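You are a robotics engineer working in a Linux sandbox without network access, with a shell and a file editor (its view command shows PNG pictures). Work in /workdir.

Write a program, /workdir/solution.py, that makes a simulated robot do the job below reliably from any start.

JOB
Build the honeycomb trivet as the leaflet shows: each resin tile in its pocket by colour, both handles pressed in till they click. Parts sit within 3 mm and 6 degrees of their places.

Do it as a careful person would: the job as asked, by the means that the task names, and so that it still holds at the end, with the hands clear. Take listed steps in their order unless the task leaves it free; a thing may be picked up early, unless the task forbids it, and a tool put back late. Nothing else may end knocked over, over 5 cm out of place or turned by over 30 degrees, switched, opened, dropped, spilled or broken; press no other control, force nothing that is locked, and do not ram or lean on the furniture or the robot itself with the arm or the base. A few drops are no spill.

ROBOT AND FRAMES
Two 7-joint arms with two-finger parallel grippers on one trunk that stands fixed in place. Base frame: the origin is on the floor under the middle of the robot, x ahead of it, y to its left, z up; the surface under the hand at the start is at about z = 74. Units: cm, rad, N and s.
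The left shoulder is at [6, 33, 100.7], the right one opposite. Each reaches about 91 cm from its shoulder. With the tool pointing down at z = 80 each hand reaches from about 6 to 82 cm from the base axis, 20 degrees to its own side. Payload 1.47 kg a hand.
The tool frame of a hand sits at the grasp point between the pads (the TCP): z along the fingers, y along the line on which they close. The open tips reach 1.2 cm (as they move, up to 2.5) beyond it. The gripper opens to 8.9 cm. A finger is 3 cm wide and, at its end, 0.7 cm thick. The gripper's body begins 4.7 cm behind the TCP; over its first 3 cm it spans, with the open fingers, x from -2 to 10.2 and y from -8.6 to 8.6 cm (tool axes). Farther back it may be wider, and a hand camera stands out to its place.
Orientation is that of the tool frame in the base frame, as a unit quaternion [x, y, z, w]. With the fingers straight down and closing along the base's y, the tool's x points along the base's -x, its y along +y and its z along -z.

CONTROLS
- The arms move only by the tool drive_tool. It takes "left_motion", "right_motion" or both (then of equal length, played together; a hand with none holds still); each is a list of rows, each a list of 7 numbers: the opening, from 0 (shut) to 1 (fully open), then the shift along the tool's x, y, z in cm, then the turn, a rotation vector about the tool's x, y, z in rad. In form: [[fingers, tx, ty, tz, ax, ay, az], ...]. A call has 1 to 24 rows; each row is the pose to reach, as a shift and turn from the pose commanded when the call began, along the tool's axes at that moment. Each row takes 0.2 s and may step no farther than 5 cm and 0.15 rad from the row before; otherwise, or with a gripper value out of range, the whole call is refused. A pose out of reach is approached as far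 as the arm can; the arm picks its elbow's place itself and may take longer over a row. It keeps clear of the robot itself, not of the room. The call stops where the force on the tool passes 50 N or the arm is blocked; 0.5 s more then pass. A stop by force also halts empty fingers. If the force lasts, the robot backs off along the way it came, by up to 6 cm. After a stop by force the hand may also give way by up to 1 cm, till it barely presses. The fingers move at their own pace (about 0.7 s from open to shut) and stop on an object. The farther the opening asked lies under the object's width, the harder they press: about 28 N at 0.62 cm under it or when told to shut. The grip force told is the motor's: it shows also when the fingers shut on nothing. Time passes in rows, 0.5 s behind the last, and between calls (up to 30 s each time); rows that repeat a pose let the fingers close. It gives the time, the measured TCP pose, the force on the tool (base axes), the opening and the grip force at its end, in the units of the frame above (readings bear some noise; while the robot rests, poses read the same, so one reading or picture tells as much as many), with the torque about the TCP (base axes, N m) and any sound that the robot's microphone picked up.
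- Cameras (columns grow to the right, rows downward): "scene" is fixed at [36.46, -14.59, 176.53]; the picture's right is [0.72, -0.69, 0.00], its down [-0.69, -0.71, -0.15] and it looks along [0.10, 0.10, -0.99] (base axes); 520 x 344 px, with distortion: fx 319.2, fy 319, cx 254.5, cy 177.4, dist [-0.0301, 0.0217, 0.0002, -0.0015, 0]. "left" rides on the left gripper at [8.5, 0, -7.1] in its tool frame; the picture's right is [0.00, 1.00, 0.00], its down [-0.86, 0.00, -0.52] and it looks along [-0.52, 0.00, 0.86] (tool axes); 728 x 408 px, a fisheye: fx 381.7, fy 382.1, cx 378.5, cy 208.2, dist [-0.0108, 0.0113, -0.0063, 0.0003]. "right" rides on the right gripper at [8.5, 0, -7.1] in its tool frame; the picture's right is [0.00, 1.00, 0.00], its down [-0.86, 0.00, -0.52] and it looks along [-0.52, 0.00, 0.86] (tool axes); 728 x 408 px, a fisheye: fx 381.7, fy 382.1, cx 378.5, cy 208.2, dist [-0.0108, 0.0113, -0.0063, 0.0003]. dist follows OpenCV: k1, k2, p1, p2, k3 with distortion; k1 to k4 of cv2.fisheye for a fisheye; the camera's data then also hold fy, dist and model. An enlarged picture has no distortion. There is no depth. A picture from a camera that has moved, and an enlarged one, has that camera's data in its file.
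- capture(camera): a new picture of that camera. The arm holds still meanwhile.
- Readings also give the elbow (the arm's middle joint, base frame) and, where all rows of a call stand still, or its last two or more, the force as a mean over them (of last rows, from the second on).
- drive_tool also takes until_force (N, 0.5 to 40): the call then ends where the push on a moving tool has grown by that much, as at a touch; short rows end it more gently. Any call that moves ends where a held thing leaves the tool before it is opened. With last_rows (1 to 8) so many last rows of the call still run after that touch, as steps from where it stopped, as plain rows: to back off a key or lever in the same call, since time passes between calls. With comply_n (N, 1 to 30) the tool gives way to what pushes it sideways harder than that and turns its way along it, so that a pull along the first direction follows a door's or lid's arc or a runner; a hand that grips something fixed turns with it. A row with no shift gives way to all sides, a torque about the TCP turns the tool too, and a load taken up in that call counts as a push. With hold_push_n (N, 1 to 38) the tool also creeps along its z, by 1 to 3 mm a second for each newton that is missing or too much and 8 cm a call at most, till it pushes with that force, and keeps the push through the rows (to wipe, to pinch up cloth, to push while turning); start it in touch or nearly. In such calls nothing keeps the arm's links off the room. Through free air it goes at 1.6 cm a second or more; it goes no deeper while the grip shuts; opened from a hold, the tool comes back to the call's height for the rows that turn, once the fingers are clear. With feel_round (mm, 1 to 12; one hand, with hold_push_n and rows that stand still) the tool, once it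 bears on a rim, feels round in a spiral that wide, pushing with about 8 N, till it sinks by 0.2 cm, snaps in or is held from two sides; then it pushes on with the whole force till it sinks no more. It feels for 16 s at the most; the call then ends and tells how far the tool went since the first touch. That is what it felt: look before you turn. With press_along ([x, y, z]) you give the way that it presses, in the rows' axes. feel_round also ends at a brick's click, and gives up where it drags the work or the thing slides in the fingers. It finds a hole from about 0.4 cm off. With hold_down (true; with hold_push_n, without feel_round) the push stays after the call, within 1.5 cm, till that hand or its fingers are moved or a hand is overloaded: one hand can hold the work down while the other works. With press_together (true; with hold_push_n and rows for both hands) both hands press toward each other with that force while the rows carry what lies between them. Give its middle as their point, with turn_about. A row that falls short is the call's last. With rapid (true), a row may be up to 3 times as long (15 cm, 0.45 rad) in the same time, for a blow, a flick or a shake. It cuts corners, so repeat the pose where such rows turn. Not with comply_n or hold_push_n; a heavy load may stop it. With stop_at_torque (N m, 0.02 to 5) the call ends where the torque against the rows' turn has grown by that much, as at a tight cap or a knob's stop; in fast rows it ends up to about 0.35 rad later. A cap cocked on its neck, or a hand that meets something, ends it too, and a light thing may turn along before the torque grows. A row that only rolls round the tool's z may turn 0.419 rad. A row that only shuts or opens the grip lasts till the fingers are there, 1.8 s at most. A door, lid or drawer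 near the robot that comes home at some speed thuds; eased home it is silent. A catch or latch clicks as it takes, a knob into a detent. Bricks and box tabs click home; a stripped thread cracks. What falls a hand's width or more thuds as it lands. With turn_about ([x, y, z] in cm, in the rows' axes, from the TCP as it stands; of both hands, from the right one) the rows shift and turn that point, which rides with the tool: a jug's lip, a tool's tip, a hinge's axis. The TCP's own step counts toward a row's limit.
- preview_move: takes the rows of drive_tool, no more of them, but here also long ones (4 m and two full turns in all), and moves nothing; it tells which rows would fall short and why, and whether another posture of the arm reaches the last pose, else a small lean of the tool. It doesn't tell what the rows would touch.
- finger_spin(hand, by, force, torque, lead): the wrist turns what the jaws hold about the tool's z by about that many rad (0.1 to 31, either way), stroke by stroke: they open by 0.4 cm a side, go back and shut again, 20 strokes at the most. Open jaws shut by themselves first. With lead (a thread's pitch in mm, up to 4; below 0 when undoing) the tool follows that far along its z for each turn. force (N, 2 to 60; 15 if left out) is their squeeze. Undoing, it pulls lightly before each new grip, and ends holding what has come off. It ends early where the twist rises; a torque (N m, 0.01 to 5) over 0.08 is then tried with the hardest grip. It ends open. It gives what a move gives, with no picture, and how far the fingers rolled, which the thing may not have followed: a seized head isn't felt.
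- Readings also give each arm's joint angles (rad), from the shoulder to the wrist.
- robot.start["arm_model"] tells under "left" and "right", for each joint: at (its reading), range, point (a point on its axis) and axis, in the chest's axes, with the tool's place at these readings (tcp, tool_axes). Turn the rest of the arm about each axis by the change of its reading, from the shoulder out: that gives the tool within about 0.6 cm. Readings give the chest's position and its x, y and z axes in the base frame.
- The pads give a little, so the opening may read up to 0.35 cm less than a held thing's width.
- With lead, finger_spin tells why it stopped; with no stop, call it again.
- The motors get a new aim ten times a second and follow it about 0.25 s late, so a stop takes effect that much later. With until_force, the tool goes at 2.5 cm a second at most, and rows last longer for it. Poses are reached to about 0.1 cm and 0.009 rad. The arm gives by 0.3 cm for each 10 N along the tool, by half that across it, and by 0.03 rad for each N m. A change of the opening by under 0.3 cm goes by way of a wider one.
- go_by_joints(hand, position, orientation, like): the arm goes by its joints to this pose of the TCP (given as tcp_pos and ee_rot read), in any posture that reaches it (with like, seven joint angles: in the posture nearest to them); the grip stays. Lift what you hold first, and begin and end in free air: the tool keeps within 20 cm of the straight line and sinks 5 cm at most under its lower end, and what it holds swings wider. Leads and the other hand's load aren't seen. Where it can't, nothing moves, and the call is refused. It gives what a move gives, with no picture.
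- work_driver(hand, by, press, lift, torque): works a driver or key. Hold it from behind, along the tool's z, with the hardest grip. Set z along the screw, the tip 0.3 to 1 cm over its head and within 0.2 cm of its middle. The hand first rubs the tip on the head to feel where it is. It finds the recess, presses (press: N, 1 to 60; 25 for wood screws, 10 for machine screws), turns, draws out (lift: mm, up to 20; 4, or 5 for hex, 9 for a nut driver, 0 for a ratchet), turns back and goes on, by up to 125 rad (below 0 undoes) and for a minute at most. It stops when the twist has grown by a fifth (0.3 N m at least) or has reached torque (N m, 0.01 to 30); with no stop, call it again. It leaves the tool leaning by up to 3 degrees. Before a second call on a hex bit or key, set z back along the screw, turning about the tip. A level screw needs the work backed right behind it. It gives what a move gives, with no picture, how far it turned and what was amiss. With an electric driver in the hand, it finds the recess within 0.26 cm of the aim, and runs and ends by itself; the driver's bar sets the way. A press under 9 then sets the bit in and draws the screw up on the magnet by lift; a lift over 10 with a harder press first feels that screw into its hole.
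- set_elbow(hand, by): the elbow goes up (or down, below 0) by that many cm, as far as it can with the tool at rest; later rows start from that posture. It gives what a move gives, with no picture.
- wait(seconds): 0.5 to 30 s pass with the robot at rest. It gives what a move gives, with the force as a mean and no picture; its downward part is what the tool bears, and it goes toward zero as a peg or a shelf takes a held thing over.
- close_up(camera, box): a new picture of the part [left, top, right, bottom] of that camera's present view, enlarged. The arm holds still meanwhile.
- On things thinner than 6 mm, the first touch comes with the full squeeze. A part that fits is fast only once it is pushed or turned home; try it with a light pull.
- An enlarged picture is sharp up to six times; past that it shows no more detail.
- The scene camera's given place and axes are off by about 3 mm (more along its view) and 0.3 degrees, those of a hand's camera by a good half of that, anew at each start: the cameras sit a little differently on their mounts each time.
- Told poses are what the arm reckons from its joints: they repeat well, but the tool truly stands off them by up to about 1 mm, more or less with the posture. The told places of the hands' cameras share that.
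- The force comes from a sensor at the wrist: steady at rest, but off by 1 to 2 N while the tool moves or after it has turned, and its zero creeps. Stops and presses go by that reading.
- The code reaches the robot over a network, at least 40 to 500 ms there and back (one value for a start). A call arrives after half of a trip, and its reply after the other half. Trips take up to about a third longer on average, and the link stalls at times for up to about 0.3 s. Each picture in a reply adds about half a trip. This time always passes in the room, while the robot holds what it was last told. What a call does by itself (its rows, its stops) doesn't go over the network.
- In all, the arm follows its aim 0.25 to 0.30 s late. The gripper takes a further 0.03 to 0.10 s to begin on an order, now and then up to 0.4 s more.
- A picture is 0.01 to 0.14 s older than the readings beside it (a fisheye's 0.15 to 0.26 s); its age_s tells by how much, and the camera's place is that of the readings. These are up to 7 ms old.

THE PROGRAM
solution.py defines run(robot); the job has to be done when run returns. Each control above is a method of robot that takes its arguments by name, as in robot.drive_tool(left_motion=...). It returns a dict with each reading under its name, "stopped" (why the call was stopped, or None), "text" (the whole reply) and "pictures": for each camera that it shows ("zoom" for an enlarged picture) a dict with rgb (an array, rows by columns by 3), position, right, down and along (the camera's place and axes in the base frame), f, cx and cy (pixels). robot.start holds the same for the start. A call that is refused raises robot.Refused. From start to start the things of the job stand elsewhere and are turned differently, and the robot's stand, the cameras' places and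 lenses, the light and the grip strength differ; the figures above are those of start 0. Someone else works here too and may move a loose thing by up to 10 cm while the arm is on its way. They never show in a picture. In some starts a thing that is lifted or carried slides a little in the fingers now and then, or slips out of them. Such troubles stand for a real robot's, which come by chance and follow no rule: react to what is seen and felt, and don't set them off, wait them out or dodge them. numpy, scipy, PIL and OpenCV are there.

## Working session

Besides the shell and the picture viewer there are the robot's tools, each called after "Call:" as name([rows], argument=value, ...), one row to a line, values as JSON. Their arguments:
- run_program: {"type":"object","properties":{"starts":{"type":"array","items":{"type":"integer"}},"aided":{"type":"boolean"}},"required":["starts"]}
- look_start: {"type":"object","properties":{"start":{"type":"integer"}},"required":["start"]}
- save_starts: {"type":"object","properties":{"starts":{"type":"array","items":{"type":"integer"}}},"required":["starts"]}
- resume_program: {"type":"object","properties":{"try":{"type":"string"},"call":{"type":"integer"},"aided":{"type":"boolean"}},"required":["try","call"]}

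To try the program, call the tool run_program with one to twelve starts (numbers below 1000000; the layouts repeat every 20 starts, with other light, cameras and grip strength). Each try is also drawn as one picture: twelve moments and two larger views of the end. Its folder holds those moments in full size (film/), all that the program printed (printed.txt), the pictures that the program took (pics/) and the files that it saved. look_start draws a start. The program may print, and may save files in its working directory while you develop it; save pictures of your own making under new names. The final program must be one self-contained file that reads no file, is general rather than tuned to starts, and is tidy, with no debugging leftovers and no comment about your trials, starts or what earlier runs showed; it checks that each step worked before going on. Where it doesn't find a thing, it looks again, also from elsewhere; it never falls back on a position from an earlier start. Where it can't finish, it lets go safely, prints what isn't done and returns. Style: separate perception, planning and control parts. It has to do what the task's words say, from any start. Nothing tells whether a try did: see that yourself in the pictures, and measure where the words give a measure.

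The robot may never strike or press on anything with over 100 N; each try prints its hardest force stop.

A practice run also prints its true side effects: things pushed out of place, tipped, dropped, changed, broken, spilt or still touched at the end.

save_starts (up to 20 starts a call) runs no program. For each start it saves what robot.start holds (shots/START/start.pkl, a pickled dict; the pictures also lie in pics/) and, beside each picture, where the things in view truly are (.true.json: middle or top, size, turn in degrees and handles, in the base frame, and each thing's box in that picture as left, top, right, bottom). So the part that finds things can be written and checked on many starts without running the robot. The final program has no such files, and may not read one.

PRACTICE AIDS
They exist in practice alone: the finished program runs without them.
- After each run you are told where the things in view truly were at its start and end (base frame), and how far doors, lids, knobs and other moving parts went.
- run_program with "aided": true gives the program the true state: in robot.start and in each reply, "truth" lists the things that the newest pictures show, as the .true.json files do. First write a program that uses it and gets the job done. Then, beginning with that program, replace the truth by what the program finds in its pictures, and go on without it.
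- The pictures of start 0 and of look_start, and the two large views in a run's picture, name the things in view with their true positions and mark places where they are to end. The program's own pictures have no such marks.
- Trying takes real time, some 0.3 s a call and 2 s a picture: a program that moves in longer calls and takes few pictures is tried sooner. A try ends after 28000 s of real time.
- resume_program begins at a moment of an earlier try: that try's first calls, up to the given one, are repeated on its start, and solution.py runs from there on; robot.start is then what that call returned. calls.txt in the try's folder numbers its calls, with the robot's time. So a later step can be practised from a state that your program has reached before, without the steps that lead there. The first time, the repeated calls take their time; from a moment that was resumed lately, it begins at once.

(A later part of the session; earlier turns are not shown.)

```bash
cd /workdir; cat src/d_find.py
```

```text
# ---- Colours -----------------------------------------------------------------

# Shades of each paint: hue and its tolerance in degrees, range of saturation, range of
# brightness. A second shade is the same paint paled by the lamp's glare.
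ANY = (-9, 9)
PAINTS = {
    "red": [(-7, 15, (0.5, 9), ANY), (-7, 15, (0.25, 9), (0.15, 9))],
    "orange": [(-55, 13, (0.66, 9), ANY), (-43, 11, (0.36, 9), (0.2, 9))],
    "yellow": [(-83, 11, (0.58, 9), ANY), (-85, 9, (0.35, 9), (0.2, 9))],
    "green": [(-145, 16, (0.58, 9), ANY), (-138, 16, (0.25, 9), (-0.05, 9))],
    "blue": [(130, 20, (0.33, 9), ANY), (120, 25, (0.2, 9), (0.1, 9))],
    "purple": [(62, 20, (0.2, 9), ANY)],
    "black": [(0, 360, (-9, 0.19), (-9, -0.55))],
    "walnut": [(-38, 12, (0.22, 0.55), (-9, -0.08))],
    "wood": [(-66, 17, (0.15, 0.58), (-0.8, 9))],
    "laundry": [(160, 30, (0.14, 9), (-9, -0.25)), (130, 20, (0.25, 9), ANY), (25, 22, (0.15, 9), ANY)],
}


def likeness(features, paint):
    """From 0 to 1, how well pixel features agree with a paint."""
    def within(value, low, high, soft):
        return np.clip(np.minimum(value - low, high - value) / soft + 0.5, 0, 1)

    red, blue, light = np.moveaxis(features, -1, 0)
    angle, saturation = np.degrees(np.arctan2(blue, red)), np.hypot(red, blue)
    return np.max([within(wrap(angle - hue, 360), -tolerance, tolerance, 5)
                   * within(saturation, *saturations, 0.08) * within(light, *lights, 0.2)
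                   for hue, tolerance, saturations, lights in PAINTS[paint]], 0).astype(np.float32)


@dataclass
class Part:
    """A loose part: its model, its paint, and spots on it that show that paint."""
    name: str
    model: Model
    paint: str
    spots: np.ndarray

    @property
    def is_tile(self):
        return self.model is TILE

    def solid(self, frame):
        return [transform(frame, piece) for piece in self.model.blocks]

    def lowest(self, frame):
        return np.vstack(self.solid(frame))[:, 2].min()

    def likenesses(self, frame):
        """The poses that are the same as this one by the part's symmetry."""
        count = 6 if self.is_tile else 2
        return [nudged(frame, (0, 0, 0, 0, 0, 2 * math.pi * k / count)) for k in range(count)]

    def offset(self, frame, goal):
        """The smallest step from a goal to the pose or one of its likenesses."""
        return min((difference(goal, like) for like in self.likenesses(frame)),
                   key=lambda step: np.linalg.norm(step[3:]))

    def paint_shares(self, frame, views):
        """For each view that shows the part, how much of it has the right colour."""
        shares = []
        for view in views:
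            pixels = view.project(transform(frame, self.spots))
            shown = view.shows(pixels)
            if shown.sum() >= 3:
                shares.append(likeness(sample(view.features, pixels[None, shown]), self.paint).mean())
        return shares or [0.0]


TILES = {colour: Part(f"{colour} tile", TILE, colour, np.vstack([ring(1.8, 12), ring(0.8, 4)]))
         for colour in COLOURS}
WALNUT = Part("handle", HANDLE, "walnut", box(np.linspace(-4.5, 4.5, 13), (0,), (-BAR_HEIGHT / 2,)))


# ---- Rough places from pictures of the whole table ---------------------------

class Grid:
    """A level raster over the table; rows run along x, columns along y."""

    def __init__(self, xs, ys, cell):
        self.origin, self.cell = np.array([xs[0], ys[0]], float), cell
        self.xy = np.stack(np.meshgrid(np.arange(*xs, cell), np.arange(*ys, cell), indexing="ij"), -1)
        self.shape = self.xy.shape[:2]

    def pixels(self, view, z):
        return view.project(np.dstack([self.xy, np.full(self.shape, z)]))

    def cells(self, points):
        index = ((points[..., :2] - self.origin) / self.cell).round().astype(int)
        index = np.clip(index, 0, np.array(self.shape) - 1)
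        return index[..., 0], index[..., 1]

    def blend(self, views, images, z):
        """The images laid onto the plane at height z and averaged; steep views count more."""
        total, weight = np.zeros(self.shape), np.zeros(self.shape)
        for view, image in zip(views, images):
            pixels = self.pixels(view, z)
            slant = ((self.xy - view.frame[:2, 3]) ** 2).sum(2) / (view.frame[2, 3] - z) ** 2
            share = view.shows(pixels) / (1 + slant) ** 2
            total += share * sample(image, pixels)
            weight += share
        return (total / (weight + 0.02)).astype(np.float32)

    def stamp(self, radius, yaw=0.0):
        """Coordinates, in a turned frame, of a square kernel's cells."""
        steps = np.arange(-round(radius / self.cell), round(radius / self.cell) + 1) * self.cell
        x, y = np.meshgrid(steps, steps, indexing="ij")
        return x * math.cos(yaw) + y * math.sin(yaw), y * math.cos(yaw) - x * math.sin(yaw)


TABLE = Grid((20, 96), (-62, 66), 0.25)
BASKET_HEIGHT = 10.0
LEVEL = (1, 1, 0.05, 3e-4, 3e-4, 0.1)     # spread of a pose that lies flat on the table
STEADY = (0.3, 0.3, 0.15, 1e-3, 1e-3, 0.03)    # and of one that was measured before


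def mean_over(image, mask):
    return cv2.filter2D(image, -1, (mask / mask.sum()).astype(np.float32),
                        borderType=cv2.BORDER_CONSTANT)


def best_places(layers, count, apart):
    """The best-scoring poses among (score map, z, yaw) layers, with their scores."""
    scores, heights, yaws = (np.full(TABLE.shape, -9.0) for _ in range(3))
    for score, z, yaw in layers:
        better = score > scores
        scores[better], heights[better], yaws[better] = score[better], z, yaw
    places = []
    for _ in range(count):
        cell = np.unravel_index(scores.argmax(), TABLE.shape)
        places.append((scores[cell], pose((*TABLE.xy[cell], heights[cell]), turn(z=yaws[cell]))))
        scores[np.linalg.norm(TABLE.xy - TABLE.xy[cell], axis=2) < apart] = -9
    return places


def tile_layers(part, views):
    images = [likeness(view.features, part.paint) for view in views]
    radius = np.hypot(*TABLE.stamp(5))
    for z in TABLE_Z + np.array([2.0, 2.9, 4.0, 5.5]):
        seen = TABLE.blend(views, images, z)
        yield mean_over(seen, radius < 2.4) - mean_over(seen, (radius > 3.3) & (radius < 4.5)), z, 0


def handle_layers(part, views):
    images = [likeness(view.features, part.paint) for view in views]
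    for z in TABLE_Z + np.array([1.0, 1.9, 3.0, 4.2, 5.3]):
        seen = TABLE.blend(views, images, z)
        for yaw in np.arange(24) * math.pi / 24:
            x, y = TABLE.stamp(7, yaw)
            halves = [mean_over(seen, (abs(x - middle) < 2.4) & (abs(y) < 0.6)) for middle in (-2.4, 2.4)]
            around = (abs(x) < 6.5) & (abs(y) < 2.6) & ((abs(x) > 5.4) | (abs(y) > 1.5))
            yield np.minimum(*halves) - mean_over(seen, around), z + BAR_HEIGHT / 2, yaw


def spot_part(part, views, base):
    """Rough poses of things with the part's colour and size; likely ones near the base first."""
    layers = tile_layers if part.is_tile else handle_layers
    places = [(score - 0.02 * max(distance(frame, base) - 40, 0), frame)
              for score, frame in best_places(layers(part, views), 8, 4.0)]
    return [frame for score, frame in sorted(places, key=lambda place: -place[0]) if score > 0.25]


def spot_base(views):
    """The base's pose: a wooden slab of its size with dark rims and holes."""
    z = TABLE_Z + BASE_HEIGHT
    wood = TABLE.blend(views, [likeness(view.features, "wood") for view in views], z)
    lines = TABLE.blend(views, [np.minimum(cv2.morphologyEx(
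        view.tones[..., 1], cv2.MORPH_BLACKHAT, np.ones((13, 13))), 0.4) for view in views], z)

    def layers():
        for yaw in np.arange(72) * math.pi / 72:
            x, y = TABLE.stamp(16, yaw)
            pocket = np.min([np.max([abs((x - px) * math.cos(a) + (y - py) * math.sin(a))
                                     for a in (0, SIXTH, -SIXTH)], 0)
                             for px, py in POCKETS.values()], 0)
            hole = np.hypot(abs(x) - HOLE_X, abs(y) - LEG_X)
            face = ((abs(x) < BASE_HALF[0] - 0.3) & (abs(y) < BASE_HALF[1] - 0.3)
                    & (pocket > 3) & (hole > 0.9))
            marks = mean_over(lines, abs(pocket - 2.35) < 0.2) + mean_over(lines, hole < 0.4)
            yield mean_over(wood, face) + 3 * marks - 6 * mean_over(lines, face), z, yaw

    fits = [fit(BASE, frame, views, LEVEL, (0.6, 0.5, 0.3, 0.3))
            for _, frame in best_places(layers(), 3, 3.0)]
    return max(fits, key=lambda found: found.support).frame


def basket_points(views):
    """Points over the laundry basket at its rim's height; it is too plain for stereo."""
    seen = TABLE.blend(views, [likeness(view.features, "laundry") for view in views], TABLE_Z)
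    radius = np.hypot(*TABLE.stamp(4))
    area = cv2.morphologyEx((seen > 0.7).astype(np.uint8), cv2.MORPH_CLOSE,
                            (radius < 1.0).astype(np.uint8))
    area = cv2.morphologyEx(ndimage.binary_fill_holes(area).astype(np.uint8), cv2.MORPH_OPEN,
                            (radius < 3.5).astype(np.uint8))
    for contour in cv2.findContours(area, cv2.RETR_EXTERNAL, cv2.CHAIN_APPROX_SIMPLE)[0]:
        cv2.fillConvexPoly(area, cv2.convexHull(contour), 1)
    return np.c_[TABLE.xy[area > 0], np.full((area > 0).sum(), TABLE_Z + BASKET_HEIGHT)]


def tall_things(views):
    """Points on what stands higher than the parts do: edges on which the views agree."""
    grid = Grid((24, 100), (-66, 70), 0.4)
    images = []
    for view in views:
        detail = cv2.GaussianBlur(view.tones, (0, 0), 1.5) - cv2.GaussianBlur(view.tones, (0, 0), 6)
        power = cv2.GaussianBlur((detail ** 2).sum(2), (0, 0), 6)
        images.append(detail / np.sqrt(power + 0.03 ** 2)[..., None])
    views = [copy.copy(view) for view in views]
    for view in views:
        view.hidden = ndimage.maximum_filter(view.hidden, 21)
    heights = TABLE_Z + np.r_[np.arange(0, 12, 0.4), np.arange(12, 20, 0.3)]
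    scores = []
    for z in heights:
        total, power, count = np.zeros((*grid.shape, 3)), np.zeros(grid.shape), np.zeros(grid.shape)
        for view, image in zip(views, images):
            pixels = grid.pixels(view, z)
            shown = view.shows(pixels) & (np.linalg.norm(grid.xy - view.frame[:2, 3], axis=2) < 48)
            seen = sample(image, pixels) * shown[..., None]
            total, power, count = total + seen, power + (seen ** 2).sum(2), count + shown
        shared = ((total ** 2).sum(2) - power) / np.maximum(count - 1, 2.5)
        scores.append(cv2.GaussianBlur(shared, (0, 0), 1.5)
                      / cv2.GaussianBlur(power + 0.1 * count + 0.1, (0, 0), 1.5))
    best = np.argmax(scores, 0)
    tall = (np.max(scores, 0) > 0.58) & (heights[best] > TABLE_Z + 5.8)
    labels, _ = ndimage.label(tall)
    tall &= np.bincount(labels.ravel())[labels] >= 25
    return np.c_[grid.xy[tall], heights[best][tall]]


# ---- Exact poses from close pictures -----------------------------------------

def seed_poses(part, rough):
    """For each way in which a part may rest, some poses of that kind near a rough one."""
    heights = (-0.8, 0, 0.8)
    if part.is_tile:
        place, yaws = rough[:3, 3], np.arange(6) * SIXTH / 6
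        flat = [pose(place + UP * dz, turn(z=yaw)) for dz in heights for yaw in yaws]
        leaning = [pose(seed[:3, 3], turn(*axis) @ seed[:3, :3]) for seed in flat for axis in ring(0.28, 6)]
        on_edge = [pose((*place[:2], TABLE_Z + z), turn(z=yaw) @ turn(y=math.pi / 2)) @ pose(UP)
                   for z in (2.4, 3.3, 5.0) for yaw in np.arange(16) * math.pi / 8]
        return [flat, leaning, on_edge]
    middle = transform(rough, (0, 0, -BAR_HEIGHT / 2))
    return [[pose(middle + UP * dz, turn(z=heading(rough) + yaw) @ turn(y=pitch) @ turn(x=roll))
             @ pose((0, 0, BAR_HEIGHT / 2))
             for dz in heights for yaw in (-0.1, 0, 0.1) for pitch in (-0.3, -0.14, 0, 0.14, 0.3)]
            for roll in np.arange(4) * math.pi / 2]


def slide_seed(part, seed, views, paints, radius):
    """Slides a pose over the table to where edges and colour fit best: (score, pose)."""
    steps = np.arange(-radius, radius + 0.01, 0.2)
    shifts = box(steps, steps, (0,))
    on_edges, on_paint, count = np.zeros(len(shifts)), np.zeros(len(shifts)), 0
    for view, paint in zip(views, paints):
        points, normals, _ = (values[::2] for values in outline(part.model, seed, view))
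        moves = view.project(seed[:3, 3] + shifts) - view.project(seed[:3, 3])
        pixels = view.project(transform(seed, np.vstack([points, part.spots]))) + moves[:, None]
        columns, rows = np.moveaxis(np.clip(pixels + 0.5, 0, view.size - 1).astype(int), -1, 0)
        bins = (np.arctan2(normals[:, 1], normals[:, 0]) * EDGE_BINS / math.pi).round().astype(int)
        n = len(points)
        gaps = view.edge_distances[bins % EDGE_BINS, rows[:, :n], columns[:, :n]]
        on_edges += np.maximum(1 - gaps / (0.4 * view.scale(seed[:3, 3])), 0).sum(1)
        on_paint += paint[rows[:, n:], columns[:, n:]].mean(1) / len(views)
        count += n
    scores = on_edges / max(count, 20) + 0.5 * on_paint
    return scores.max(), shifted(seed, shifts[scores.argmax()])


def convincing(part, found, views):
    return (found.support > 0.55 and found.length > 12
            and max(part.paint_shares(found.frame, views)) > 0.45)


def locate_part(part, rough, views, radius=2.0):
    """The part's exact pose near a rough one, or None if it isn't there."""
    def merit(found):
        """Parts don't sink into the table, and seldom lie high above it or askew."""
        height = part.lowest(found.frame) - TABLE_Z
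        return (found.support - max(0.08 * (height - 1.3), 0.5 * (-0.3 - height), 0)
                - min(tilt(found.frame), 0.05))

    paints = [likeness(view.features, part.paint) for view in views]
    spread, fits = (1, 1, 1, 0.3, 0.3, 0.3), []
    for seeds in seed_poses(part, rough):
        slid = sorted((slide_seed(part, seed, views, paints, radius) for seed in seeds
                       if part.lowest(seed) > TABLE_Z - 0.9), key=lambda seed: -seed[0])
        fits += [fit(part.model, frame, views, spread) for _, frame in slid[:5]]
        fits += [fit(part.model, frame, views, (1, 1, 1, 1e-3, 1e-3, 0.3))
                 for frame in [frame for _, frame in slid if tilt(frame) < 0.01][:2]]
    best = max(fits, key=merit)
    return best if convincing(part, best, views) else None


def calibrate(views, base):
    """From pictures of the base: how the camera really sits on its mount, and the base's pose."""
    free = (1, 1, 1, 0.05, 0.05, 0.1)
    fits = [fit(BASE, fit(BASE, base, [view], LEVEL).frame, [view], free, (0.15, 0.1, 0.08))
            for view in views]
    if min(found.support for found in fits) < 0.5:
        return None
    seen = [inverse(view.frame) @ found.frame for view, found in zip(views, fits)]
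    level = pose((*base[:2, 3], TABLE_Z + BASE_HEIGHT), turn(z=heading(base)))
    noise = (0.03, 0.03, 0.04, 0.002, 0.002, 0.001)
    spread = (0.2, 0.2, 0.25, 0.004, 0.004, 0.004, 9, 9, 0.03, 1e-4, 1e-4, 9)

    def errors(step):
        return np.concatenate([difference(nudged(level, step[6:]), nudged(view.told, step[:6]) @ it)
                               / noise for view, it in zip(views, seen)] + [step / spread])

    result = least_squares(errors, np.zeros(12), x_scale=spread)
    if abs(result.fun).max() > 8:
        return None
    return nudged(np.eye(4), result.x[:6]), nudged(level, result.x[6:])



def orient_base(views, base):
    """Settles which end of the base is which. Only the streaks of its grain tell them apart."""
    xs, ys = np.r_[-12:-8.4:0.25, 8.5:12.1:0.25], np.linspace(-8, 8, 161)
    points = transform(base, box(xs, ys, (0,)).reshape(len(xs), len(ys), 3))
    evidence = 0.0
    for view in views:
        pixels = view.project(points)
        shown = view.shows(pixels)
        slopes = np.diff(sample(view.features, pixels) @ (1, -1, 0), axis=1).clip(-0.03, 0.03)
        evidence += (slopes * shown[:, 1:] * shown[:, :-1]).sum(0) @ np.cos(ys[1:] * math.pi / 2)
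    return base if evidence < 0 else nudged(base, (0, 0, 0, 0, 0, math.pi))


def locate_held(part, guess, tool, views):
    """The pose of a part between the fingers, where it can only slide and pivot on the pads."""
    across = abs(tool[:3, 1] @ guess[:3, :3]) > 0.7
    spread = np.r_[np.where(across, 0.08, 0.3), np.where(across, 0.06, 0.015)]
    best = fit(part.model, guess, views, spread)
    if best.support < 0.72:
        pads = nudged(tool, (0, 0, 1.8, 0, 0, 0))
        slides = [nudged(pads, (x, 0, z, 0, pitch, 0)) @ inverse(pads) @ guess for x, z, pitch
                  in itertools.product((-1.2, -0.6, 0, 0.6, 1.2), (0, 0.5), (-0.25, 0, 0.25))]
        best = max([best] + [fit(part.model, frame, views, spread) for frame in slides],
                   key=lambda found: found.support - 0.04 * distance(found.frame, guess))
    return best if best.support > 0.5 and best.length > 6 else None


def seated_offset(part, goal, views):
    """The step from a seat to the part that lies there, or None if there is none."""
    model = SEATED_TILE if part.is_tile else part.model
    spread = (0.3, 0.3, 0.3, 0.1, 0.1, 0.1) if part.is_tile else (0.3, 0.3, 0.3, 0.01, 0.1, 0.1)
    found = fit(model, goal, views, spread)
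    if found.support < 0.45 or max(part.paint_shares(found.frame, views)) < 0.35:
        return None
    return difference(goal, found.frame)
```

```bash
cd /workdir; cat src/e_plan.py
```

```text
# =============================================================================
# Planning
# =============================================================================

APPROACH = 4.5      # height from which a part or a seat is approached
LONGEST_STRETCH = 64.0
BOARDS_HEIGHT = 1.8     # of the parts' boards with their racks


@dataclass(frozen=True)
class Reach:
    """What one arm can get to. The sign is 1 for the left arm and -1 for the right one."""
    sign: int

    @property
    def shoulder(self):
        return np.array([6.0, 33.0 * self.sign, 100.7])

    @property
    def rest(self):
        """A pose that is out of the other arm's way."""
        return pose((42, 54 * self.sign, 106), tool_rotation(1.4 * self.sign))

    def azimuth(self, point):
        x, y, _ = point - self.shoulder
        return math.atan2(y, x)

    @staticmethod
    def wrist(tool):
        return transform(tool, (0, 0, -24.7))

    def stretch(self, tool):
        """Distance from the shoulder to the end of the forearm."""
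        wrist = self.wrist(tool) - self.shoulder
        along = wrist @ tool[:3, 2]
        return math.hypot(along, np.linalg.norm(wrist - along * tool[:3, 2]) - 7.6)

    def middle_yaw(self, tool):
        """The yaw at which the last joint stands in the middle of its one turn."""
        return self.azimuth(self.wrist(tool)) + math.pi

    def twist(self, tool):
        return wrap(swing_and_yaw(tool[:3, :3])[1] - self.middle_yaw(tool))

    def strain(self, tool):
        """A cost that grows toward the arm's limits and is infinite beyond them."""
        stretch, twist, wrist = self.stretch(tool), abs(self.twist(tool)), self.wrist(tool)
        if (not 21 < stretch < LONGEST_STRETCH or twist > math.pi - 0.3
                or tool[2, 2] > -0.6 or wrist[0] < 27 or wrist[1] * self.sign < -22):
            return math.inf
        return (0.08 * max(stretch - 60, 0) ** 2 + 0.1 * max(28 - stretch, 0)
                + 4 * max(twist - 2.35, 0))

    def viewpoint(self, mount, target, away, ahead, aside, twist):
        """A tool pose whose camera sees the target from so far away, at two angles off its z."""
        ray = unit(np.array([-math.sin(ahead), math.tan(aside), math.cos(ahead)]))
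        azimuth = self.azimuth(target)
        outward = np.array([math.sin(azimuth), -math.cos(azimuth), 0.0])
        for swing in np.arange(0, 0.9, 0.04):
            rotation = turn(*outward * swing) @ tool_rotation(azimuth + self.sign * twist)
            tool = pose(target - rotation @ (ray * away + mount[:3, 3]), rotation)
            if self.stretch(tool) < LONGEST_STRETCH - 1.5:
                break
        return tool


# ---- Keeping clear of things -------------------------------------------------

@lru_cache(maxsize=None)
def hand_points(opening):
    """Points all over the fingers, densest on their tips, and points over the rest of the hand."""
    dense = np.vstack([lattice(piece, 0.35) for piece in finger_boxes(opening)])
    fingers = [dense[dense[:, 2] > tip_reach(opening) - 1.5]]
    fingers += [lattice(piece, 1.0) for piece in finger_boxes(opening)]
    return np.vstack(fingers), np.vstack([lattice(piece, 1.5) for piece in body_boxes(opening)])


def hand_blocks(tool, opening):
    return [transform(tool, piece) for piece in finger_boxes(opening) + body_boxes(opening)]


class Clutter:
    """Distances to the things that aren't part of the job, each taken as reaching the table."""

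    GRID = Grid((16, 104), (-70, 74), 0.5)
    LEVELS = TABLE_Z + np.arange(0, 32, 0.5)

    def __init__(self, points):
        heights = np.zeros(self.GRID.shape)
        heights[0, 0] = TABLE_Z + 0.1
        np.maximum.at(heights, self.GRID.cells(points), points[:, 2])
        free = heights[..., None] < self.LEVELS
        self.field = self.GRID.cell * (ndimage.distance_transform_edt(free)
                                       - ndimage.distance_transform_edt(~free))

    def gap(self, points):
        level = np.searchsorted(self.LEVELS[:-1], points[:, 2] - 0.25)
        return self.field[(*self.GRID.cells(points), level)].min()


class Room:
    """The clutter and the convex blocks that a move has to keep clear of."""

    def __init__(self, clutter, blocks):
        self.clutter = clutter
        self.blocks = [(block.min(0) - 2.5, block.max(0) + 2.5,
                        np.unique(ConvexHull(block).equations.round(5), axis=0)) for block in blocks]

    def gap(self, points):
        """Distance to the nearest block, up to 2.5 cm; below zero inside one."""
        gap = 2.5
        for low, high, faces in self.blocks:
            near = points[((points > low) & (points < high)).all(1)]
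            gap = (near @ faces[:, :3].T + faces[:, 3]).max(1).min(initial=gap)
        return gap

    def risk(self, tool, opening):
        """A cost for bringing the hand down to this pose; infinite where it can't get there."""
        fingers, body = (transform(tool, points) for points in hand_points(round(opening, 1)))
        near, far = (min(self.gap(points + way_out(tool) * height) for height in (0, 1.5))
                     for points in (fingers, body))
        far = min(far, body[:, 2].min() - TABLE_Z - BOARDS_HEIGHT)
        if near < 0.05 or far < 0.4:
            return math.inf
        return (2 * max(0.5 - near, 0) + max(1.5 - far, 0)
                + 0.25 * max(2.2 - self.clutter.gap(np.vstack([fingers, body])), 0) ** 2)

    def is_clear(self, points):
        return self.gap(points) > 1.2 and self.clutter.gap(points) > 1.5

    def free_spots(self):
        """Places on the table with room round them; first those that both arms reach best."""
        disc = np.vstack([ring(6.0, 16), ring(3.0, 8), ring(0.0, 1)])
        spots = box(np.arange(38, 66, 3), np.arange(-30, 31, 3), (TABLE_Z + 1.0,))
        return sorted((spot for spot in spots if self.is_clear(spot + disc)),
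                      key=lambda spot: math.hypot(spot[0] - 42, spot[1]))


def way_out(tool):
    """The most upward direction in the plane of the pads."""
    return unit(UP - tool[:3, 1] * tool[2, 1])


def above(tool, height=APPROACH):
    return shifted(tool, way_out(tool) * height)


def glide(reach, start, end, step, twist=None):
    """Even steps between two tool poses, turning the way that the last joint allows."""
    (swing0, yaw0), (swing1, _) = swing_and_yaw(start[:3, :3]), swing_and_yaw(end[:3, :3])
    near = reach.middle_yaw(start) + (reach.twist(start) if twist is None else twist)
    yaw0, yaw1 = near + wrap(yaw0 - near), reach.middle_yaw(end) + reach.twist(end)
    angle = abs(yaw1 - yaw0) + np.linalg.norm(swing1 - swing0)
    count = max(1, math.ceil(max(distance(start, end) / step, angle / 0.14)))
    states = np.linspace([*start[:3, 3], *swing0, yaw0], [*end[:3, 3], *swing1, yaw1], count + 1)
    return [pose(state[:3], turn(*state[3:6]) @ tool_rotation(state[6])) for state in states[1:]]


def route(reach, room, start, end, points):
    """Waypoints that carry these tool-frame points over everything, as low as will do."""
    for height in np.arange(min(start[2, 3], end[2, 3]), TABLE_Z + 36, 1.5):
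        first, last = (shifted(tool, UP * max(height - tool[2, 3], 0)) for tool in (start, end))
        swept = (transform(tool, points) for tool in glide(reach, first, last, 2.0))
        if height > TABLE_Z + 20 or all(
                cloud[:, 2].min() > TABLE_Z + BOARDS_HEIGHT + 1 and room.is_clear(cloud) for cloud in swept):
            return [first] * (distance(start, first) > 0) + [last] * (distance(last, end) > 0) + [end]
    return [end]


# ---- Choosing a grip ---------------------------------------------------------

DEEP_GRIP, SHALLOW_GRIP, BAR_GRIP = 0.92, 0.55, 1.2
LEANS = (0.0, 0.15, -0.15, 0.3, -0.3, 0.42, -0.42, 0.54, -0.54, 0.66, -0.66)
RELEASE_SLACK = 0.6


@dataclass
class Grip:
    tool: np.ndarray        # the tool's pose in the part's frame
    width: float
    slack: float            # how much wider the fingers are as they come down
    cost: float
    drop: float = 0.0       # the part is let go so far above its seat


def pinch(rotation, lean, width, point):
    """A leaning tool pose whose finger tips, or their lower corners, reach down to a point."""
    share = np.clip(lean / 0.5, -1, 1)
    tip = (0.7 * FINGER_HALF * -share, 0, tip_reach(width))
    overhang = (FINGER_HALF - abs(tip[0])) * abs(math.sin(lean))
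    return pose(point - rotation[:, 2] * overhang, rotation @ turn(y=lean)) @ inverse(pose(tip))


def tile_grips():
    """Across two flats. No finger fits between seated tiles, so there the rim alone is held."""
    for lean, slack in itertools.product(LEANS, (1.6, 0.8)):
        for depth, cost, drop in ((DEEP_GRIP, 0.0, 0.0), (SHALLOW_GRIP, 2.0, SHALLOW_GRIP + 0.08)):
            tool = pinch(tool_rotation(math.pi / 2), lean, TILE_ACROSS, -UP * depth)
            yield Grip(tool, TILE_ACROSS, slack, cost + (1 + cost) * abs(lean) + 0.4 * (slack < 1), drop)


def bar_grips():
    """Across the bar's width, from its top."""
    for lean, x in itertools.product(LEANS, (0.0, 1.4, -1.4, 2.4, -2.4)):
        for depth, slack, cost in ((BAR_GRIP, 1.6, 0.0), (BAR_GRIP - 0.3, 0.9, 0.3)):
            point = np.array([x, 0, -depth - 1.2 * abs(lean)])
            yield Grip(pinch(tool_rotation(0), lean, BAR_WIDTH, point), BAR_WIDTH, slack,
                       cost + 1.5 * abs(lean) + 0.4 * abs(x))


def leg_grips():
    """On a leg of a handle that lies on its side; a lean keeps the tips off what the pegs touch."""
    for x, camera, lean in itertools.product((-LEG_X, LEG_X), (1, -1), (0.42, 0.25, 0.0)):
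        rotation = turn(x=-math.pi / 2) @ tool_rotation(-camera * math.pi / 2, camera * lean)
        corner = (-camera * FINGER_HALF, 0, tip_reach(2 * LEG_RADIUS))
        point = (x, -0.55, -BAR_HEIGHT - 0.22 - 1.35 * math.tan(lean))
        yield Grip(pose(point, rotation) @ inverse(pose(corner)), 2 * LEG_RADIUS, 1.4, 2.1 - 5 * lean)


def lies_on_side(part, frame):
    return not part.is_tile and 0.7 < tilt(frame) < 2.4


def grips_for(part, frame):
    grips = tile_grips if part.is_tile else leg_grips if lies_on_side(part, frame) else bar_grips
    return sorted(grips(), key=lambda grip: grip.cost)


def best_frame(reach, room, frames, grip, slack, lift=0.0):
    """Of several poses of a part, the one where this grip is easiest: (cost, pose)."""
    best = math.inf, None
    for frame in frames:
        tool = shifted(frame @ grip.tool, UP * lift)
        cost = max(reach.strain(tool), reach.strain(above(tool)))
        if cost < best[0]:
            cost += room.risk(tool, grip.width + slack)
        if cost < best[0]:
            best = cost, frame
    return best


@dataclass
class Move:
    """One arm takes a part at its source pose and brings it to its goal pose."""
    reach: Reach
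    grip: Grip
    source: np.ndarray
    goal: np.ndarray
    cost: float


def plan_move(reaches, room, part, frame, goals, room_at_source=None):
    """The easiest way to bring a part to one of the goals, or None."""
    sources = part.likenesses(frame)
    goals = [like for goal in goals for like in part.likenesses(goal)]
    best, lowest = None, math.inf
    for grip, reach in itertools.product(grips_for(part, frame), reaches):
        if grip.cost >= lowest:
            break
        taking, source = best_frame(reach, room_at_source or room, sources, grip, grip.slack)
        if grip.cost + taking < lowest:
            placing, goal = best_frame(reach, room, goals, grip, RELEASE_SLACK, grip.drop)
            if grip.cost + taking + placing < lowest:
                lowest = grip.cost + taking + placing
                best = Move(reach, grip, source, goal, lowest)
    return best


def plan_landing(reach, room, part, grip, goal, frame):
    """For a part in the hand: the likeness of its goal to go to, and the height to let go at."""
    likes = sorted(part.likenesses(goal), key=lambda like: abs(like - frame)[:3, :3].sum())
    for drop in (0.0, 0.4, 0.5, 0.6, 0.7, 0.8, 1.0, 1.2) if part.is_tile else (0.0,):
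        for choice in (likes[:1], likes[1:]):
            _, best = best_frame(reach, room, choice, grip, RELEASE_SLACK, drop)
            if best is not None:
                return best, drop
    return None, 0.0


def plan_handover(reaches, room, part, frame, goals):
    """Two moves that stand a lying handle up: one hand holds it out, the other takes its bar."""
    plans = []
    for (giver, taker), yaw in itertools.product(itertools.permutations(reaches), (0.0, 0.4, -0.4)):
        meeting = pose((46, 0, TABLE_Z + 12), turn(z=yaw) @ turn(x=0.56 * giver.sign))
        giving = plan_move([giver], room, part, frame, [meeting])
        if giving:
            hand = hand_blocks(giving.goal @ giving.grip.tool, giving.grip.width + RELEASE_SLACK)
            taking = plan_move([taker], room, part, meeting, goals, Room(room.clutter, hand))
            if taking:
                plans.append((giving.cost + taking.cost + abs(yaw), giving, taking))
    return min(plans, key=lambda plan: plan[0])[1:] if plans else None


def plan_relay(reaches, room, part, frame):
    """A move to a free place, for a part that can't be brought to its seat from where it is."""
    level = turn(x=math.pi / 2 * lies_on_side(part, frame))
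    height = -part.lowest(pose(rotation=level))
    for spot in room.free_spots()[:12]:
        goals = [pose(spot + UP * height, turn(z=yaw) @ level) for yaw in np.arange(4) * math.pi / 2]
        move = plan_move(reaches, room, part, frame, goals)
        if move:
            return move
    return None


def plan_press(reaches, room, point):
    """An arm and a pose that set the shut finger tips on a point: (reach, pose)."""
    frames = [pose(point, turn(z=yaw)) for yaw in np.arange(12) * SIXTH / 2]
    options = []
    for reach, lean in itertools.product(reaches, (0.0, 0.3, -0.3, 0.5, -0.5)):
        corner = (-FINGER_HALF * np.sign(lean), 0, tip_reach(0))
        grip = Grip(pose(rotation=tool_rotation(0, lean)) @ inverse(pose(corner)), 0.0, 0.0, abs(lean))
        cost, frame = best_frame(reach, room, frames, grip, 0.0, 0.2)
        if frame is not None:
            options.append((cost + 2 * grip.cost, reach, frame @ grip.tool))
    return min(options, key=lambda option: option[0])[1:] if options else None
```

```bash
cd /workdir; cat src/f_control.py src/g_job.py
```

```text
# =============================================================================
# Control
# =============================================================================

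class Setback(Exception):
    """A step didn't work; the job looks again and goes on from what it finds."""


class Lost(Setback):
    """The table has changed so much that all of it has to be looked at again."""


class Rig:
    """The robot's calls. Every reply brings both arms' readings up to date."""

    def __init__(self, robot):
        self.robot = robot
        self.sounds = ""
        self.arms = [Arm(self, "left", Reach(1)), Arm(self, "right", Reach(-1))]

    def call(self, name, **arguments):
        try:
            reply = getattr(self.robot, name)(**arguments)
        except self.robot.Refused as refusal:
            raise Setback(f"{name} was refused: {refusal}") from refusal
        for arm in self.arms:
            arm.read(reply)
        self.sounds += f" {reply.get('heard') or ''}"
        return reply


class Arm:
    """One arm with its hand and its camera."""

    ROWS = 22
    POSTURE = [-0.5, -0.1, 0.0, 1.8, 0.0, 1.4, -2.2]    # elbow up, upper arm untwisted

    def __init__(self, rig, side, reach):
        self.rig, self.side, self.reach = rig, side, reach
        self.read(rig.robot.start)
        self.asked = self.opening
        self.aim, self.readings = self.tool, 1
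        self.still = True
        self.correction = np.eye(4)
        self.lens = View(rig.robot.start["pictures"][side])
        self.mount = inverse(self.tool) @ self.lens.told

    def read(self, reply):
        if f"{self.side}_tcp_pos" in reply:
            self.tool = pose(reply[f"{self.side}_tcp_pos"],
                             Rotation.from_quat(reply[f"{self.side}_ee_rot"]).as_matrix())
            self.opening = reply[f"{self.side}_opening"]
            self.joints = reply[f"{self.side}_joint angles"]
            self.twist = self.joints[6] * self.reach.sign

    def drive(self, tools, **options):
        """Plays poses as rows. Those count from the commanded pose, which is kept track of."""
        rows = [[min(self.asked / FULL_OPENING, 1.0), *difference(self.aim, tool).tolist()]
                for tool in tools]
        reply = self.rig.call("drive_tool", **{f"{self.side}_motion": rows}, **options)
        self.aim, self.still = tools[-1], False
        if reply["stopped"]:
            self.aim, self.readings = self.tool, 0
        return reply

    def move(self, *waypoints, step=4.8):
        """Moves through free air and checks that the tool got there."""
        waypoints = list(waypoints)
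        while waypoints:
            tools = []
            while waypoints and len(tools) < self.ROWS:
                start, twist = (tools[-1], None) if tools else (self.aim, self.twist)
                tools += glide(self.reach, start, waypoints[0], step, twist)
                if len(tools) <= self.ROWS:
                    waypoints.pop(0)
            tools = tools[:self.ROWS]
            stopped = self.drive(tools + tools[-1:] * 2)["stopped"]
            miss = difference(self.aim, self.tool)
            size = max(np.linalg.norm(miss[:3]), 20 * np.linalg.norm(miss[3:]))
            self.readings = min(self.readings + 1, 3) if size < 0.4 else 1
            self.aim = nudged(self.aim, miss / self.readings)
            if stopped or size > 1.5:
                raise Setback(f"the {self.side} hand's move ended early: {stopped or 'out of reach'}")

    def settle(self, tool, tolerance):
        """Moves to a pose near by; each move lands a little differently, so it tries again."""
        for _ in range(5):
            self.move(tool, step=2.0)
            miss = transform(self.tool, (0, 0, 4)) - transform(tool, (0, 0, 4))
            if np.linalg.norm(miss * (1, 1, 0.5)) < tolerance:
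                break

    def feel(self, tool, force, step=0.15):
        """Creeps toward a pose, but no farther than to a touch with this force."""
        step = max(step, distance(self.aim, tool) / self.ROWS)
        return self.drive(glide(self.reach, self.aim, tool, step), until_force=force)

    def work_in(self, force):
        """Pushes down and feels round until what is held sinks or snaps in."""
        self.drive([self.aim] * 3, hold_push_n=force, feel_round=3,
                   press_along=(-self.tool[2, :3]).tolist())
        self.aim, self.readings = self.tool, 0

    def tug(self):
        """Pulls up a little and gives way again; the force that held the hand back."""
        low = self.aim
        forces = [self.drive([tool] * 4)[f"{self.side}_force"][2] for tool in (shifted(low, 0.3 * UP), low)]
        DEBUG(" tug", *forces)
        return min(forces[1], 0.5) - forces[0]

    def fingers(self, opening):
        self.asked = float(np.clip(opening, 0, FULL_OPENING))
        self.drive([self.aim] * 2)

    @property
    def holds(self):
        return self.opening > self.asked + 0.35

    def untwist(self):
        """At its resting place, takes up the posture from which the whole table is reached."""
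        rest = self.reach.rest
        self.rig.call("go_by_joints", hand=self.side, position=rest[:3, 3].tolist(), like=self.POSTURE,
                      orientation=Rotation.from_matrix(rest[:3, :3]).as_quat().tolist())
        self.aim, self.readings = self.tool, 1

    def view(self, picture):
        hand = finger_boxes(self.opening) + body_boxes(self.opening)[:4]
        return View(picture, [transform(self.tool, piece) for piece in hand], self.correction)

    def come_to_rest(self):
        if not self.still:
            self.rig.call("wait", seconds=0.6)
            self.still = True

    def capture(self):
        self.come_to_rest()
        return self.view(self.rig.call("capture", camera=self.side)["pictures"][self.side])

    def zoom(self, point, radius):
        """An enlarged picture of a ball round a point."""
        self.come_to_rest()
        self.lens.frame = self.tool @ self.mount
        half = min(radius * self.lens.scale(point), self.lens.size[1] / 2 - 1)
        middle = np.clip(self.lens.project(point), half, self.lens.size - half)
        corner = (middle - half).astype(int)
        frame = [*corner.tolist(), *(corner + int(2 * half)).tolist()]
        return self.view(self.rig.call("close_up", camera=self.side, box=frame)["pictures"]["zoom"])


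# =============================================================================
# The job
# =============================================================================

# Stations from which an arm pictures its half of the table: x, y, z, yaw and lean.
# The second round is for what the first one didn't show.
SURVEYS = (((53, 38, 108, 0.6, 0.1), (67, 27, 104, 0.35, 0.05), (61, 9, 105, 0.1, 0.05),
            (50, 20, 108, 0.2, 0.1), (40, 7, 110, 0.0, 0.15), (39, 30, 110, 0.5, 0.15)),
           ((43, 50, 108, 1.0, 0.2), (60, 44, 106, 0.8, 0.0), (64, 16, 103, 1.3, 0.0),
            (57, -2, 104, 0.9, 0.0), (44, 2, 108, 0.9, 0.1), (38, 18, 108, 0.3, 0.3)))
REACHES = (Reach(1), Reach(-1))
TRIES = 7               # for each part
SEAT_TOLERANCE = (0.3, math.radians(6))


@dataclass(eq=False)
class Item:
    """A part of the kit and what is known of it."""
    part: Part
    frame: np.ndarray = None    # None while it isn't found
    seat: np.ndarray = None     # its place on the base, once it is there
    home: bool = False          # a tile lies flat in its pocket, a handle has clicked
    tries: int = 0


class Bench:
    """What is known of the table, and the looking that keeps it up to date."""

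    def __init__(self, rig):
        self.arms = rig.arms
        self.items = [Item(part) for part in (*TILES.values(), WALNUT, WALNUT)]
        self.base = None
        self.clutter = Clutter(np.zeros((0, 3)))
        self.snags = []         # blocks where the fingers met something unseen
        self.calibrated = False

    def blocks(self, without=None):
        return [block for item in self.items if item is not without and item.frame is not None
                for block in item.part.solid(item.frame)]

    def room(self, without=None):
        base = [] if self.base is None else [transform(self.base, BASE.blocks[0])]
        return Room(self.clutter, self.blocks(without) + base + self.snags)

    def seats(self, item):
        """The places on the base that are open to an item."""
        if item.part.is_tile:
            return [TILE_SEATS[item.part.paint]]
        return [seat for seat in HANDLE_SEATS
                if all(other.seat is not seat for other in self.items if other is not item)]

    def set_base(self, frame):
        self.base = frame
        for item in self.items:
            if item.seat is not None:
                item.frame = frame @ item.seat

    # ---- Getting about ----

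    def arm(self, reach):
        """An arm in a good posture, with the other one out of its way."""
        for arm in sorted(self.arms, key=lambda arm: arm.reach == reach):
            wound_up = abs(arm.joints[2]) > 1.2
            if (arm.reach != reach or wound_up) and distance(arm.tool, arm.reach.rest) > 3:
                self.travel(arm, arm.reach.rest)
            if wound_up:
                arm.untwist()
        return arm

    def arm_near(self, frame):
        return self.arm(Reach(1 if frame[1, 3] > 0 else -1))

    def travel(self, arm, tool, held=None):
        points = np.vstack(hand_points(round(max(arm.opening, arm.asked), 1)))[::3]
        if held:
            hold = inverse(arm.tool) @ held.frame
            points = np.vstack([points, transform(hold, lattice(np.vstack(held.part.model.blocks), 1))])
        arm.move(*route(arm.reach, self.room(held), arm.aim, tool, points))
        if held:
            held.frame = arm.tool @ hold

    def look(self, arm, frame, radius, *viewpoint):
        """An enlarged picture from a viewpoint, taken between the open fingers."""
        arm.asked = FULL_OPENING
        self.travel(arm, arm.reach.viewpoint(arm.mount, frame[:3, 3], *viewpoint))
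        return arm.zoom(frame[:3, 3], radius)

    # ---- Finding things ----

    def survey(self, stations):
        views = []
        for reach in REACHES:
            arm = self.arm(reach)
            arm.asked = 0.45
            for x, y, z, yaw, lean in stations:
                self.travel(arm, pose((x, y * reach.sign, z), tool_rotation(yaw * reach.sign, lean)))
                views.append(arm.capture())
        return views

    def take_stock(self):
        """Finds the base, the clutter and every part whose place isn't known."""
        self.snags = []
        for stations in SURVEYS:
            views = self.survey(stations)
            KEEP("survey", views=views)
            if stations is SURVEYS[0]:
                self.clutter = Clutter(np.vstack([basket_points(views), tall_things(views)]))
            if self.find_base(views) and self.find_parts(views):
                return
        if not self.calibrated:
            raise Setback("the base wasn't found")

    def find_base(self, views):
        if not self.calibrated:
            self.base = spot_base(views)
            self.calibrated = all(self.calibrate(self.arm(reach)) for reach in REACHES[::-1])
            return self.calibrated
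        found = fit(BASE, self.base, [view.covered(self.blocks()) for view in views], LEVEL)
        DEBUG("base again", difference(self.base, found.frame), found.support)
        if found.support < 0.4:
            frame = spot_base(views)
            backward = abs(wrap(heading(frame) - heading(self.base))) > math.pi / 2
            found.frame = nudged(frame, (0, 0, 0, 0, 0, math.pi * backward))
        self.set_base(found.frame)
        return True

    def calibrate(self, arm):
        views = [self.look(arm, self.base, 16, away, 0.4, aside * arm.reach.sign, twist)
                 for away, aside, twist in ((33, 0, 0.6), (30, 0, 2.6), (24, -0.25, 1.2))]
        result = calibrate(views, self.base)
        KEEP("cal", views=views, base=self.base)
        if result:
            arm.correction, base = result
            for view in views:
                view.frame = view.told @ arm.correction
            self.base = orient_base(views, base)
            DEBUG("base", self.base[:3, 3], math.degrees(heading(self.base)))
        return bool(result)

    def find_parts(self, views):
        for item in self.items:
            if item.frame is not None and np.median(item.part.paint_shares(item.frame, views)) < 0.35:
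                item.frame, item.seat, item.home = None, None, False
        lost = [item for item in self.items if item.frame is None]
        places = {part.name: spot_part(part, views, self.base)
                  for part in {item.part.name: item.part for item in lost}.values()}
        for _ in range(4):
            leads = [(item, places[item.part.name].pop(0)) for item in lost
                     if item.frame is None and places[item.part.name]]
            for item, rough in sorted(leads, key=lambda lead: -lead[1][1, 3]):
                self.examine(item, rough)
        return all(item.frame is not None for item in lost)

    def examine(self, item, rough):
        """Looks for an item from close by, and notes where it is, if it is there."""
        part, arm = item.part, self.arm_near(rough)
        views = [self.look(arm, rough, 7 if part.is_tile else 9, 26, 0.38, aside, 0.8)
                 for aside in (-0.35, 0.35)]
        item.frame, item.seat, item.home = None, None, False
        found = locate_part(part, rough, views)
        KEEP("exam", views=views, part=part.name, rough=rough, frame=found and found.frame)
        DEBUG(part.name, found and (found.frame[:3, 3], tilt(found.frame), found.support))
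        if found and not any(other.part is part and other.frame is not None
                             and distance(other.frame, found.frame) < 1.2 for other in self.items):
            item.frame = found.frame

    def inspect(self, arm):
        """Pictures the trivet; for each item on a seat, its offset from it, or None if it's gone."""
        views = [self.look(arm, self.base, 15, 31, 0.42, aside, 0.8) for aside in (-0.3, 0.3)]
        KEEP("check", views=views, base=self.base, seats=[(i.part.name, i.seat) for i in self.items if i.seat is not None], blocks=self.blocks())
        self.track_base(views)
        for view in views:      # so that offsets count from the base as each picture shows it
            seen = fit(BASE, self.base, [view.covered(self.blocks())], STEADY, (0.2, 0.1, 0.1))
            view.frame = self.base @ inverse(seen.frame) @ view.frame
        offsets = {item: seated_offset(item.part, self.base @ item.seat, views)
                   for item in self.items if item.seat is not None}
        DEBUG(" seen", *[None if o is None else (np.linalg.norm(o[:3]), np.linalg.norm(o[3:])) for o in offsets.values()])
        return offsets

    def track_base(self, views):
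        found = fit(BASE, self.base, [view.covered(self.blocks()) for view in views], STEADY)
        DEBUG(" base", difference(self.base, found.frame)[:3], found.support, round(found.length))
        if found.support < 0.45:
            raise Lost("the base isn't where it was")
        self.set_base(found.frame)


class Job:
    """Puts the parts in, in the leaflet's order, and checks each step."""

    def __init__(self, robot):
        self.rig = Rig(robot)
        self.bench = Bench(self.rig)
        self.held = {}          # arm: item

    # ---- Taking and letting go ----

    def grasp(self, arm, item, move, cover=()):
        """From just above a part: looks once more, goes down and shuts the fingers."""
        part, grip = item.part, move.grip
        view = arm.zoom(move.source[:3, 3], 7).covered(cover)
        found = fit(part.model, move.source, [view], (0.25, 0.25, 0.2, 0.02, 0.02, 0.04))
        DEBUG(" pre", difference(move.source, found.frame), found.support, round(found.length), part.paint_shares(found.frame, [view])[0])
        KEEP("pre", views=[view], part=part.name, guess=move.source, frame=found.frame, blocks=self.bench.blocks(item))
        if found.support < 0.5:
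            raise Setback(f"the {part.name} isn't where it was")
        tool = found.frame @ grip.tool
        arm.settle(above(tool, 2.0), 0.15)
        arm.feel(tool, 5, 0.3)
        if distance(arm.tool, tool) > 0.4:
            self.bench.snags += hand_blocks(arm.tool, arm.opening)[0:4:3]
            raise Setback(f"something is in the way beside the {part.name}")
        arm.fingers(grip.width - 0.8)
        DEBUG(" grip", arm.opening, difference(tool, arm.tool)[:3])
        if abs(arm.opening - grip.width) > 0.4:
            raise Setback(f"the fingers missed the {part.name}")
        item.frame, self.held[arm] = found.frame, item

    def take(self, item, move):
        arm = self.bench.arm(move.reach)
        DEBUG(item.part.name, arm.side, "lean", math.pi - tilt(move.source @ move.grip.tool), move.grip.drop, move.cost)
        arm.asked = move.grip.width + move.grip.slack
        self.bench.travel(arm, above(move.source @ move.grip.tool))
        self.grasp(arm, item, move)
        return arm

    def lift(self, arm, item):
        hold = inverse(arm.tool) @ item.frame
        arm.move(above(arm.aim), step=1.5)
        item.frame = arm.tool @ hold

    def let_go(self, arm, slack=RELEASE_SLACK):
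        arm.fingers(arm.opening + slack)
        self.held.pop(arm, None)
        arm.move(above(arm.aim), step=1.5)

    def check_hold(self, arm, item):
        """Measures how a part sits in the fingers now; gives the picture."""
        view = arm.zoom(item.frame[:3, 3], 7)
        found = arm.holds and locate_held(item.part, item.frame, arm.tool, [view])
        KEEP("held", views=[view], part=item.part.name, guess=item.frame, frame=found and found.frame, tool=arm.tool)
        if not found:
            raise Setback(f"the {item.part.name} isn't in the fingers as it should be")
        DEBUG(" held", difference(item.frame, found.frame), found.support, round(found.length))
        item.frame = found.frame
        return view

    def set_down(self, arm, item, spots):
        """Lowers a held part onto the first of the spots that the arm can reach."""
        foot = np.array([*item.frame[:2, 3], item.part.lowest(item.frame)])
        for tool in (shifted(arm.tool, spot - foot + 2 * UP) for spot in spots):
            if arm.reach.strain(tool) < math.inf:
                self.bench.travel(arm, tool, item)
                break
        arm.feel(shifted(arm.aim, UP * (TABLE_Z - 0.2 - item.part.lowest(item.frame))), 4, 0.25)
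        self.let_go(arm, 1.2)

    def hand_over(self, item, giving, taking):
        """Passes a lying handle from one hand to the other, which gets it by the bar."""
        taker = self.bench.arm(taking.reach)
        giver = self.take(item, giving)
        self.lift(giver, item)
        self.bench.travel(giver, giving.goal @ giving.grip.tool, item)
        self.check_hold(giver, item)
        giver.move(giving.goal @ inverse(item.frame) @ giver.tool)
        aside = np.array([0.0, 14.0 * taker.reach.sign, 0.0])
        ready = above(taking.source @ taking.grip.tool)
        taker.asked = taking.grip.width + taking.grip.slack
        taker.move(shifted(ready, aside + 8 * UP), ready)
        self.grasp(taker, item, taking, hand_blocks(giver.tool, giver.opening)[:6])
        giver.fingers(giver.opening + RELEASE_SLACK)
        del self.held[giver]
        back = nudged(giver.aim, (0, 0, -APPROACH, 0, 0, 0))
        giver.move(back, step=1.5)
        giver.move(shifted(back, 8 * UP - aside), giver.reach.rest)
        return taker

    # ---- Putting a part in ----

    def bring(self, arm, item, seat):
        """Carries a part over its seat and measures both; gives the tool pose that seats it."""
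        bench = self.bench
        for _ in range(3):
            grip = Grip(inverse(item.frame) @ arm.tool, arm.opening, RELEASE_SLACK, 0.0)
            goal, drop = plan_landing(arm.reach, bench.room(item), item.part, grip, bench.base @ seat, item.frame)
            if goal is None:
                raise Setback(f"the {item.part.name} can't be seated the way it is held")
            if _ and abs(difference(above(goal @ grip.tool), arm.tool) / (1, 1, 1, 0.1, 0.1, 0.1)).max() < 1:
                break
            bench.travel(arm, above(goal @ grip.tool), item)
            bench.track_base([self.check_hold(arm, item), arm.capture()])
        return goal @ grip.tool, drop

    def lower_tile(self, arm, tool, drop):
        arm.feel(above(tool, drop or -0.3), 4)
        if not drop and arm.tool[2, 3] - tool[2, 3] > 0.35:
            DEBUG(" RIM", difference(tool, arm.tool))
            arm.work_in(6)
        DEBUG(" in", difference(tool, arm.tool), drop)
        return arm.tool[2, 3] - tool[2, 3] < drop + 0.35

    def click_handle(self, arm, tool):
        """Presses a handle in; it is fast if it clicked and withstands a light pull."""
        before = len(self.rig.sounds)
        arm.feel(above(tool, -0.2), 4)
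        DEBUG(" touch", difference(tool, arm.tool), self.rig.sounds[before:].split())
        for force in (10, 14):
            if "snap" not in self.rig.sounds[before:]:
                arm.work_in(force)
                DEBUG(" in", difference(tool, arm.tool), self.rig.sounds[before:].split())
        return arm.tug() > 2.0

    def put_in(self, arm, item, seat):
        for _ in range(3):
            tool, drop = self.bring(arm, item, seat)
            arm.move(above(tool, 2.6))
            arm.settle(above(tool, max(1.1, drop + 0.2)), 0.07)
            if self.lower_tile(arm, tool, drop) if item.part.is_tile else self.click_handle(arm, tool):
                item.seat, item.frame, item.home = seat, self.bench.base @ seat, True
                self.let_go(arm)
                return
            item.frame = arm.tool @ inverse(tool) @ min(item.part.likenesses(self.bench.base @ seat), key=lambda f: abs(f - item.frame)[:3, :3].sum())
            self.lift(arm, item)
        raise Setback(f"the {item.part.name} wouldn't go in")

    def install(self, item):
        bench, part = self.bench, item.part
        seats = bench.seats(item)
        scene = (REACHES, bench.room(item), part, item.frame)
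        goals = [bench.base @ seat for seat in seats]
        if lies_on_side(part, item.frame):
            moves = plan_handover(*scene, goals)
            arm, move = self.hand_over(item, *moves), moves[1]
        else:
            move = plan_move(*scene, goals)
            arm = self.take(item, move)
            self.lift(arm, item)
        self.put_in(arm, item, min(seats, key=lambda seat: distance(bench.base @ seat, move.goal)))
        bench.inspect(arm)

    def recover(self, item):
        for arm in self.rig.arms:
            if arm in self.held and arm.holds:
                self.set_down(arm, item, self.bench.room(item).free_spots())
            elif arm.tool[2, 3] < TABLE_Z + 9:
                self.let_go(arm)
            self.held.pop(arm, None)
        self.bench.examine(item, item.frame)

    def build(self):
        bench = self.bench
        for arm in self.rig.arms:
            bench.travel(arm, arm.reach.rest)
            arm.untwist()
        bench.take_stock()
        for item in sorted(bench.items, key=lambda item: (not item.part.is_tile, not lies_on_side(item.part, item.frame))):
            while not item.home and item.tries < 3:
                item.tries += 1
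                try:
                    if item.frame is None:
                        bench.take_stock()
                    self.install(item)
                except Setback as setback:
                    print("SETBACK", setback, self.rig.sounds.split())
                    self.recover(item)
                    if isinstance(setback, Lost):
                        bench.take_stock()
        for arm in self.rig.arms:
            bench.travel(arm, arm.reach.rest)
        print("END", [item.home for item in bench.items], self.rig.sounds.split())


def run(robot):
    Job(robot).build()
```

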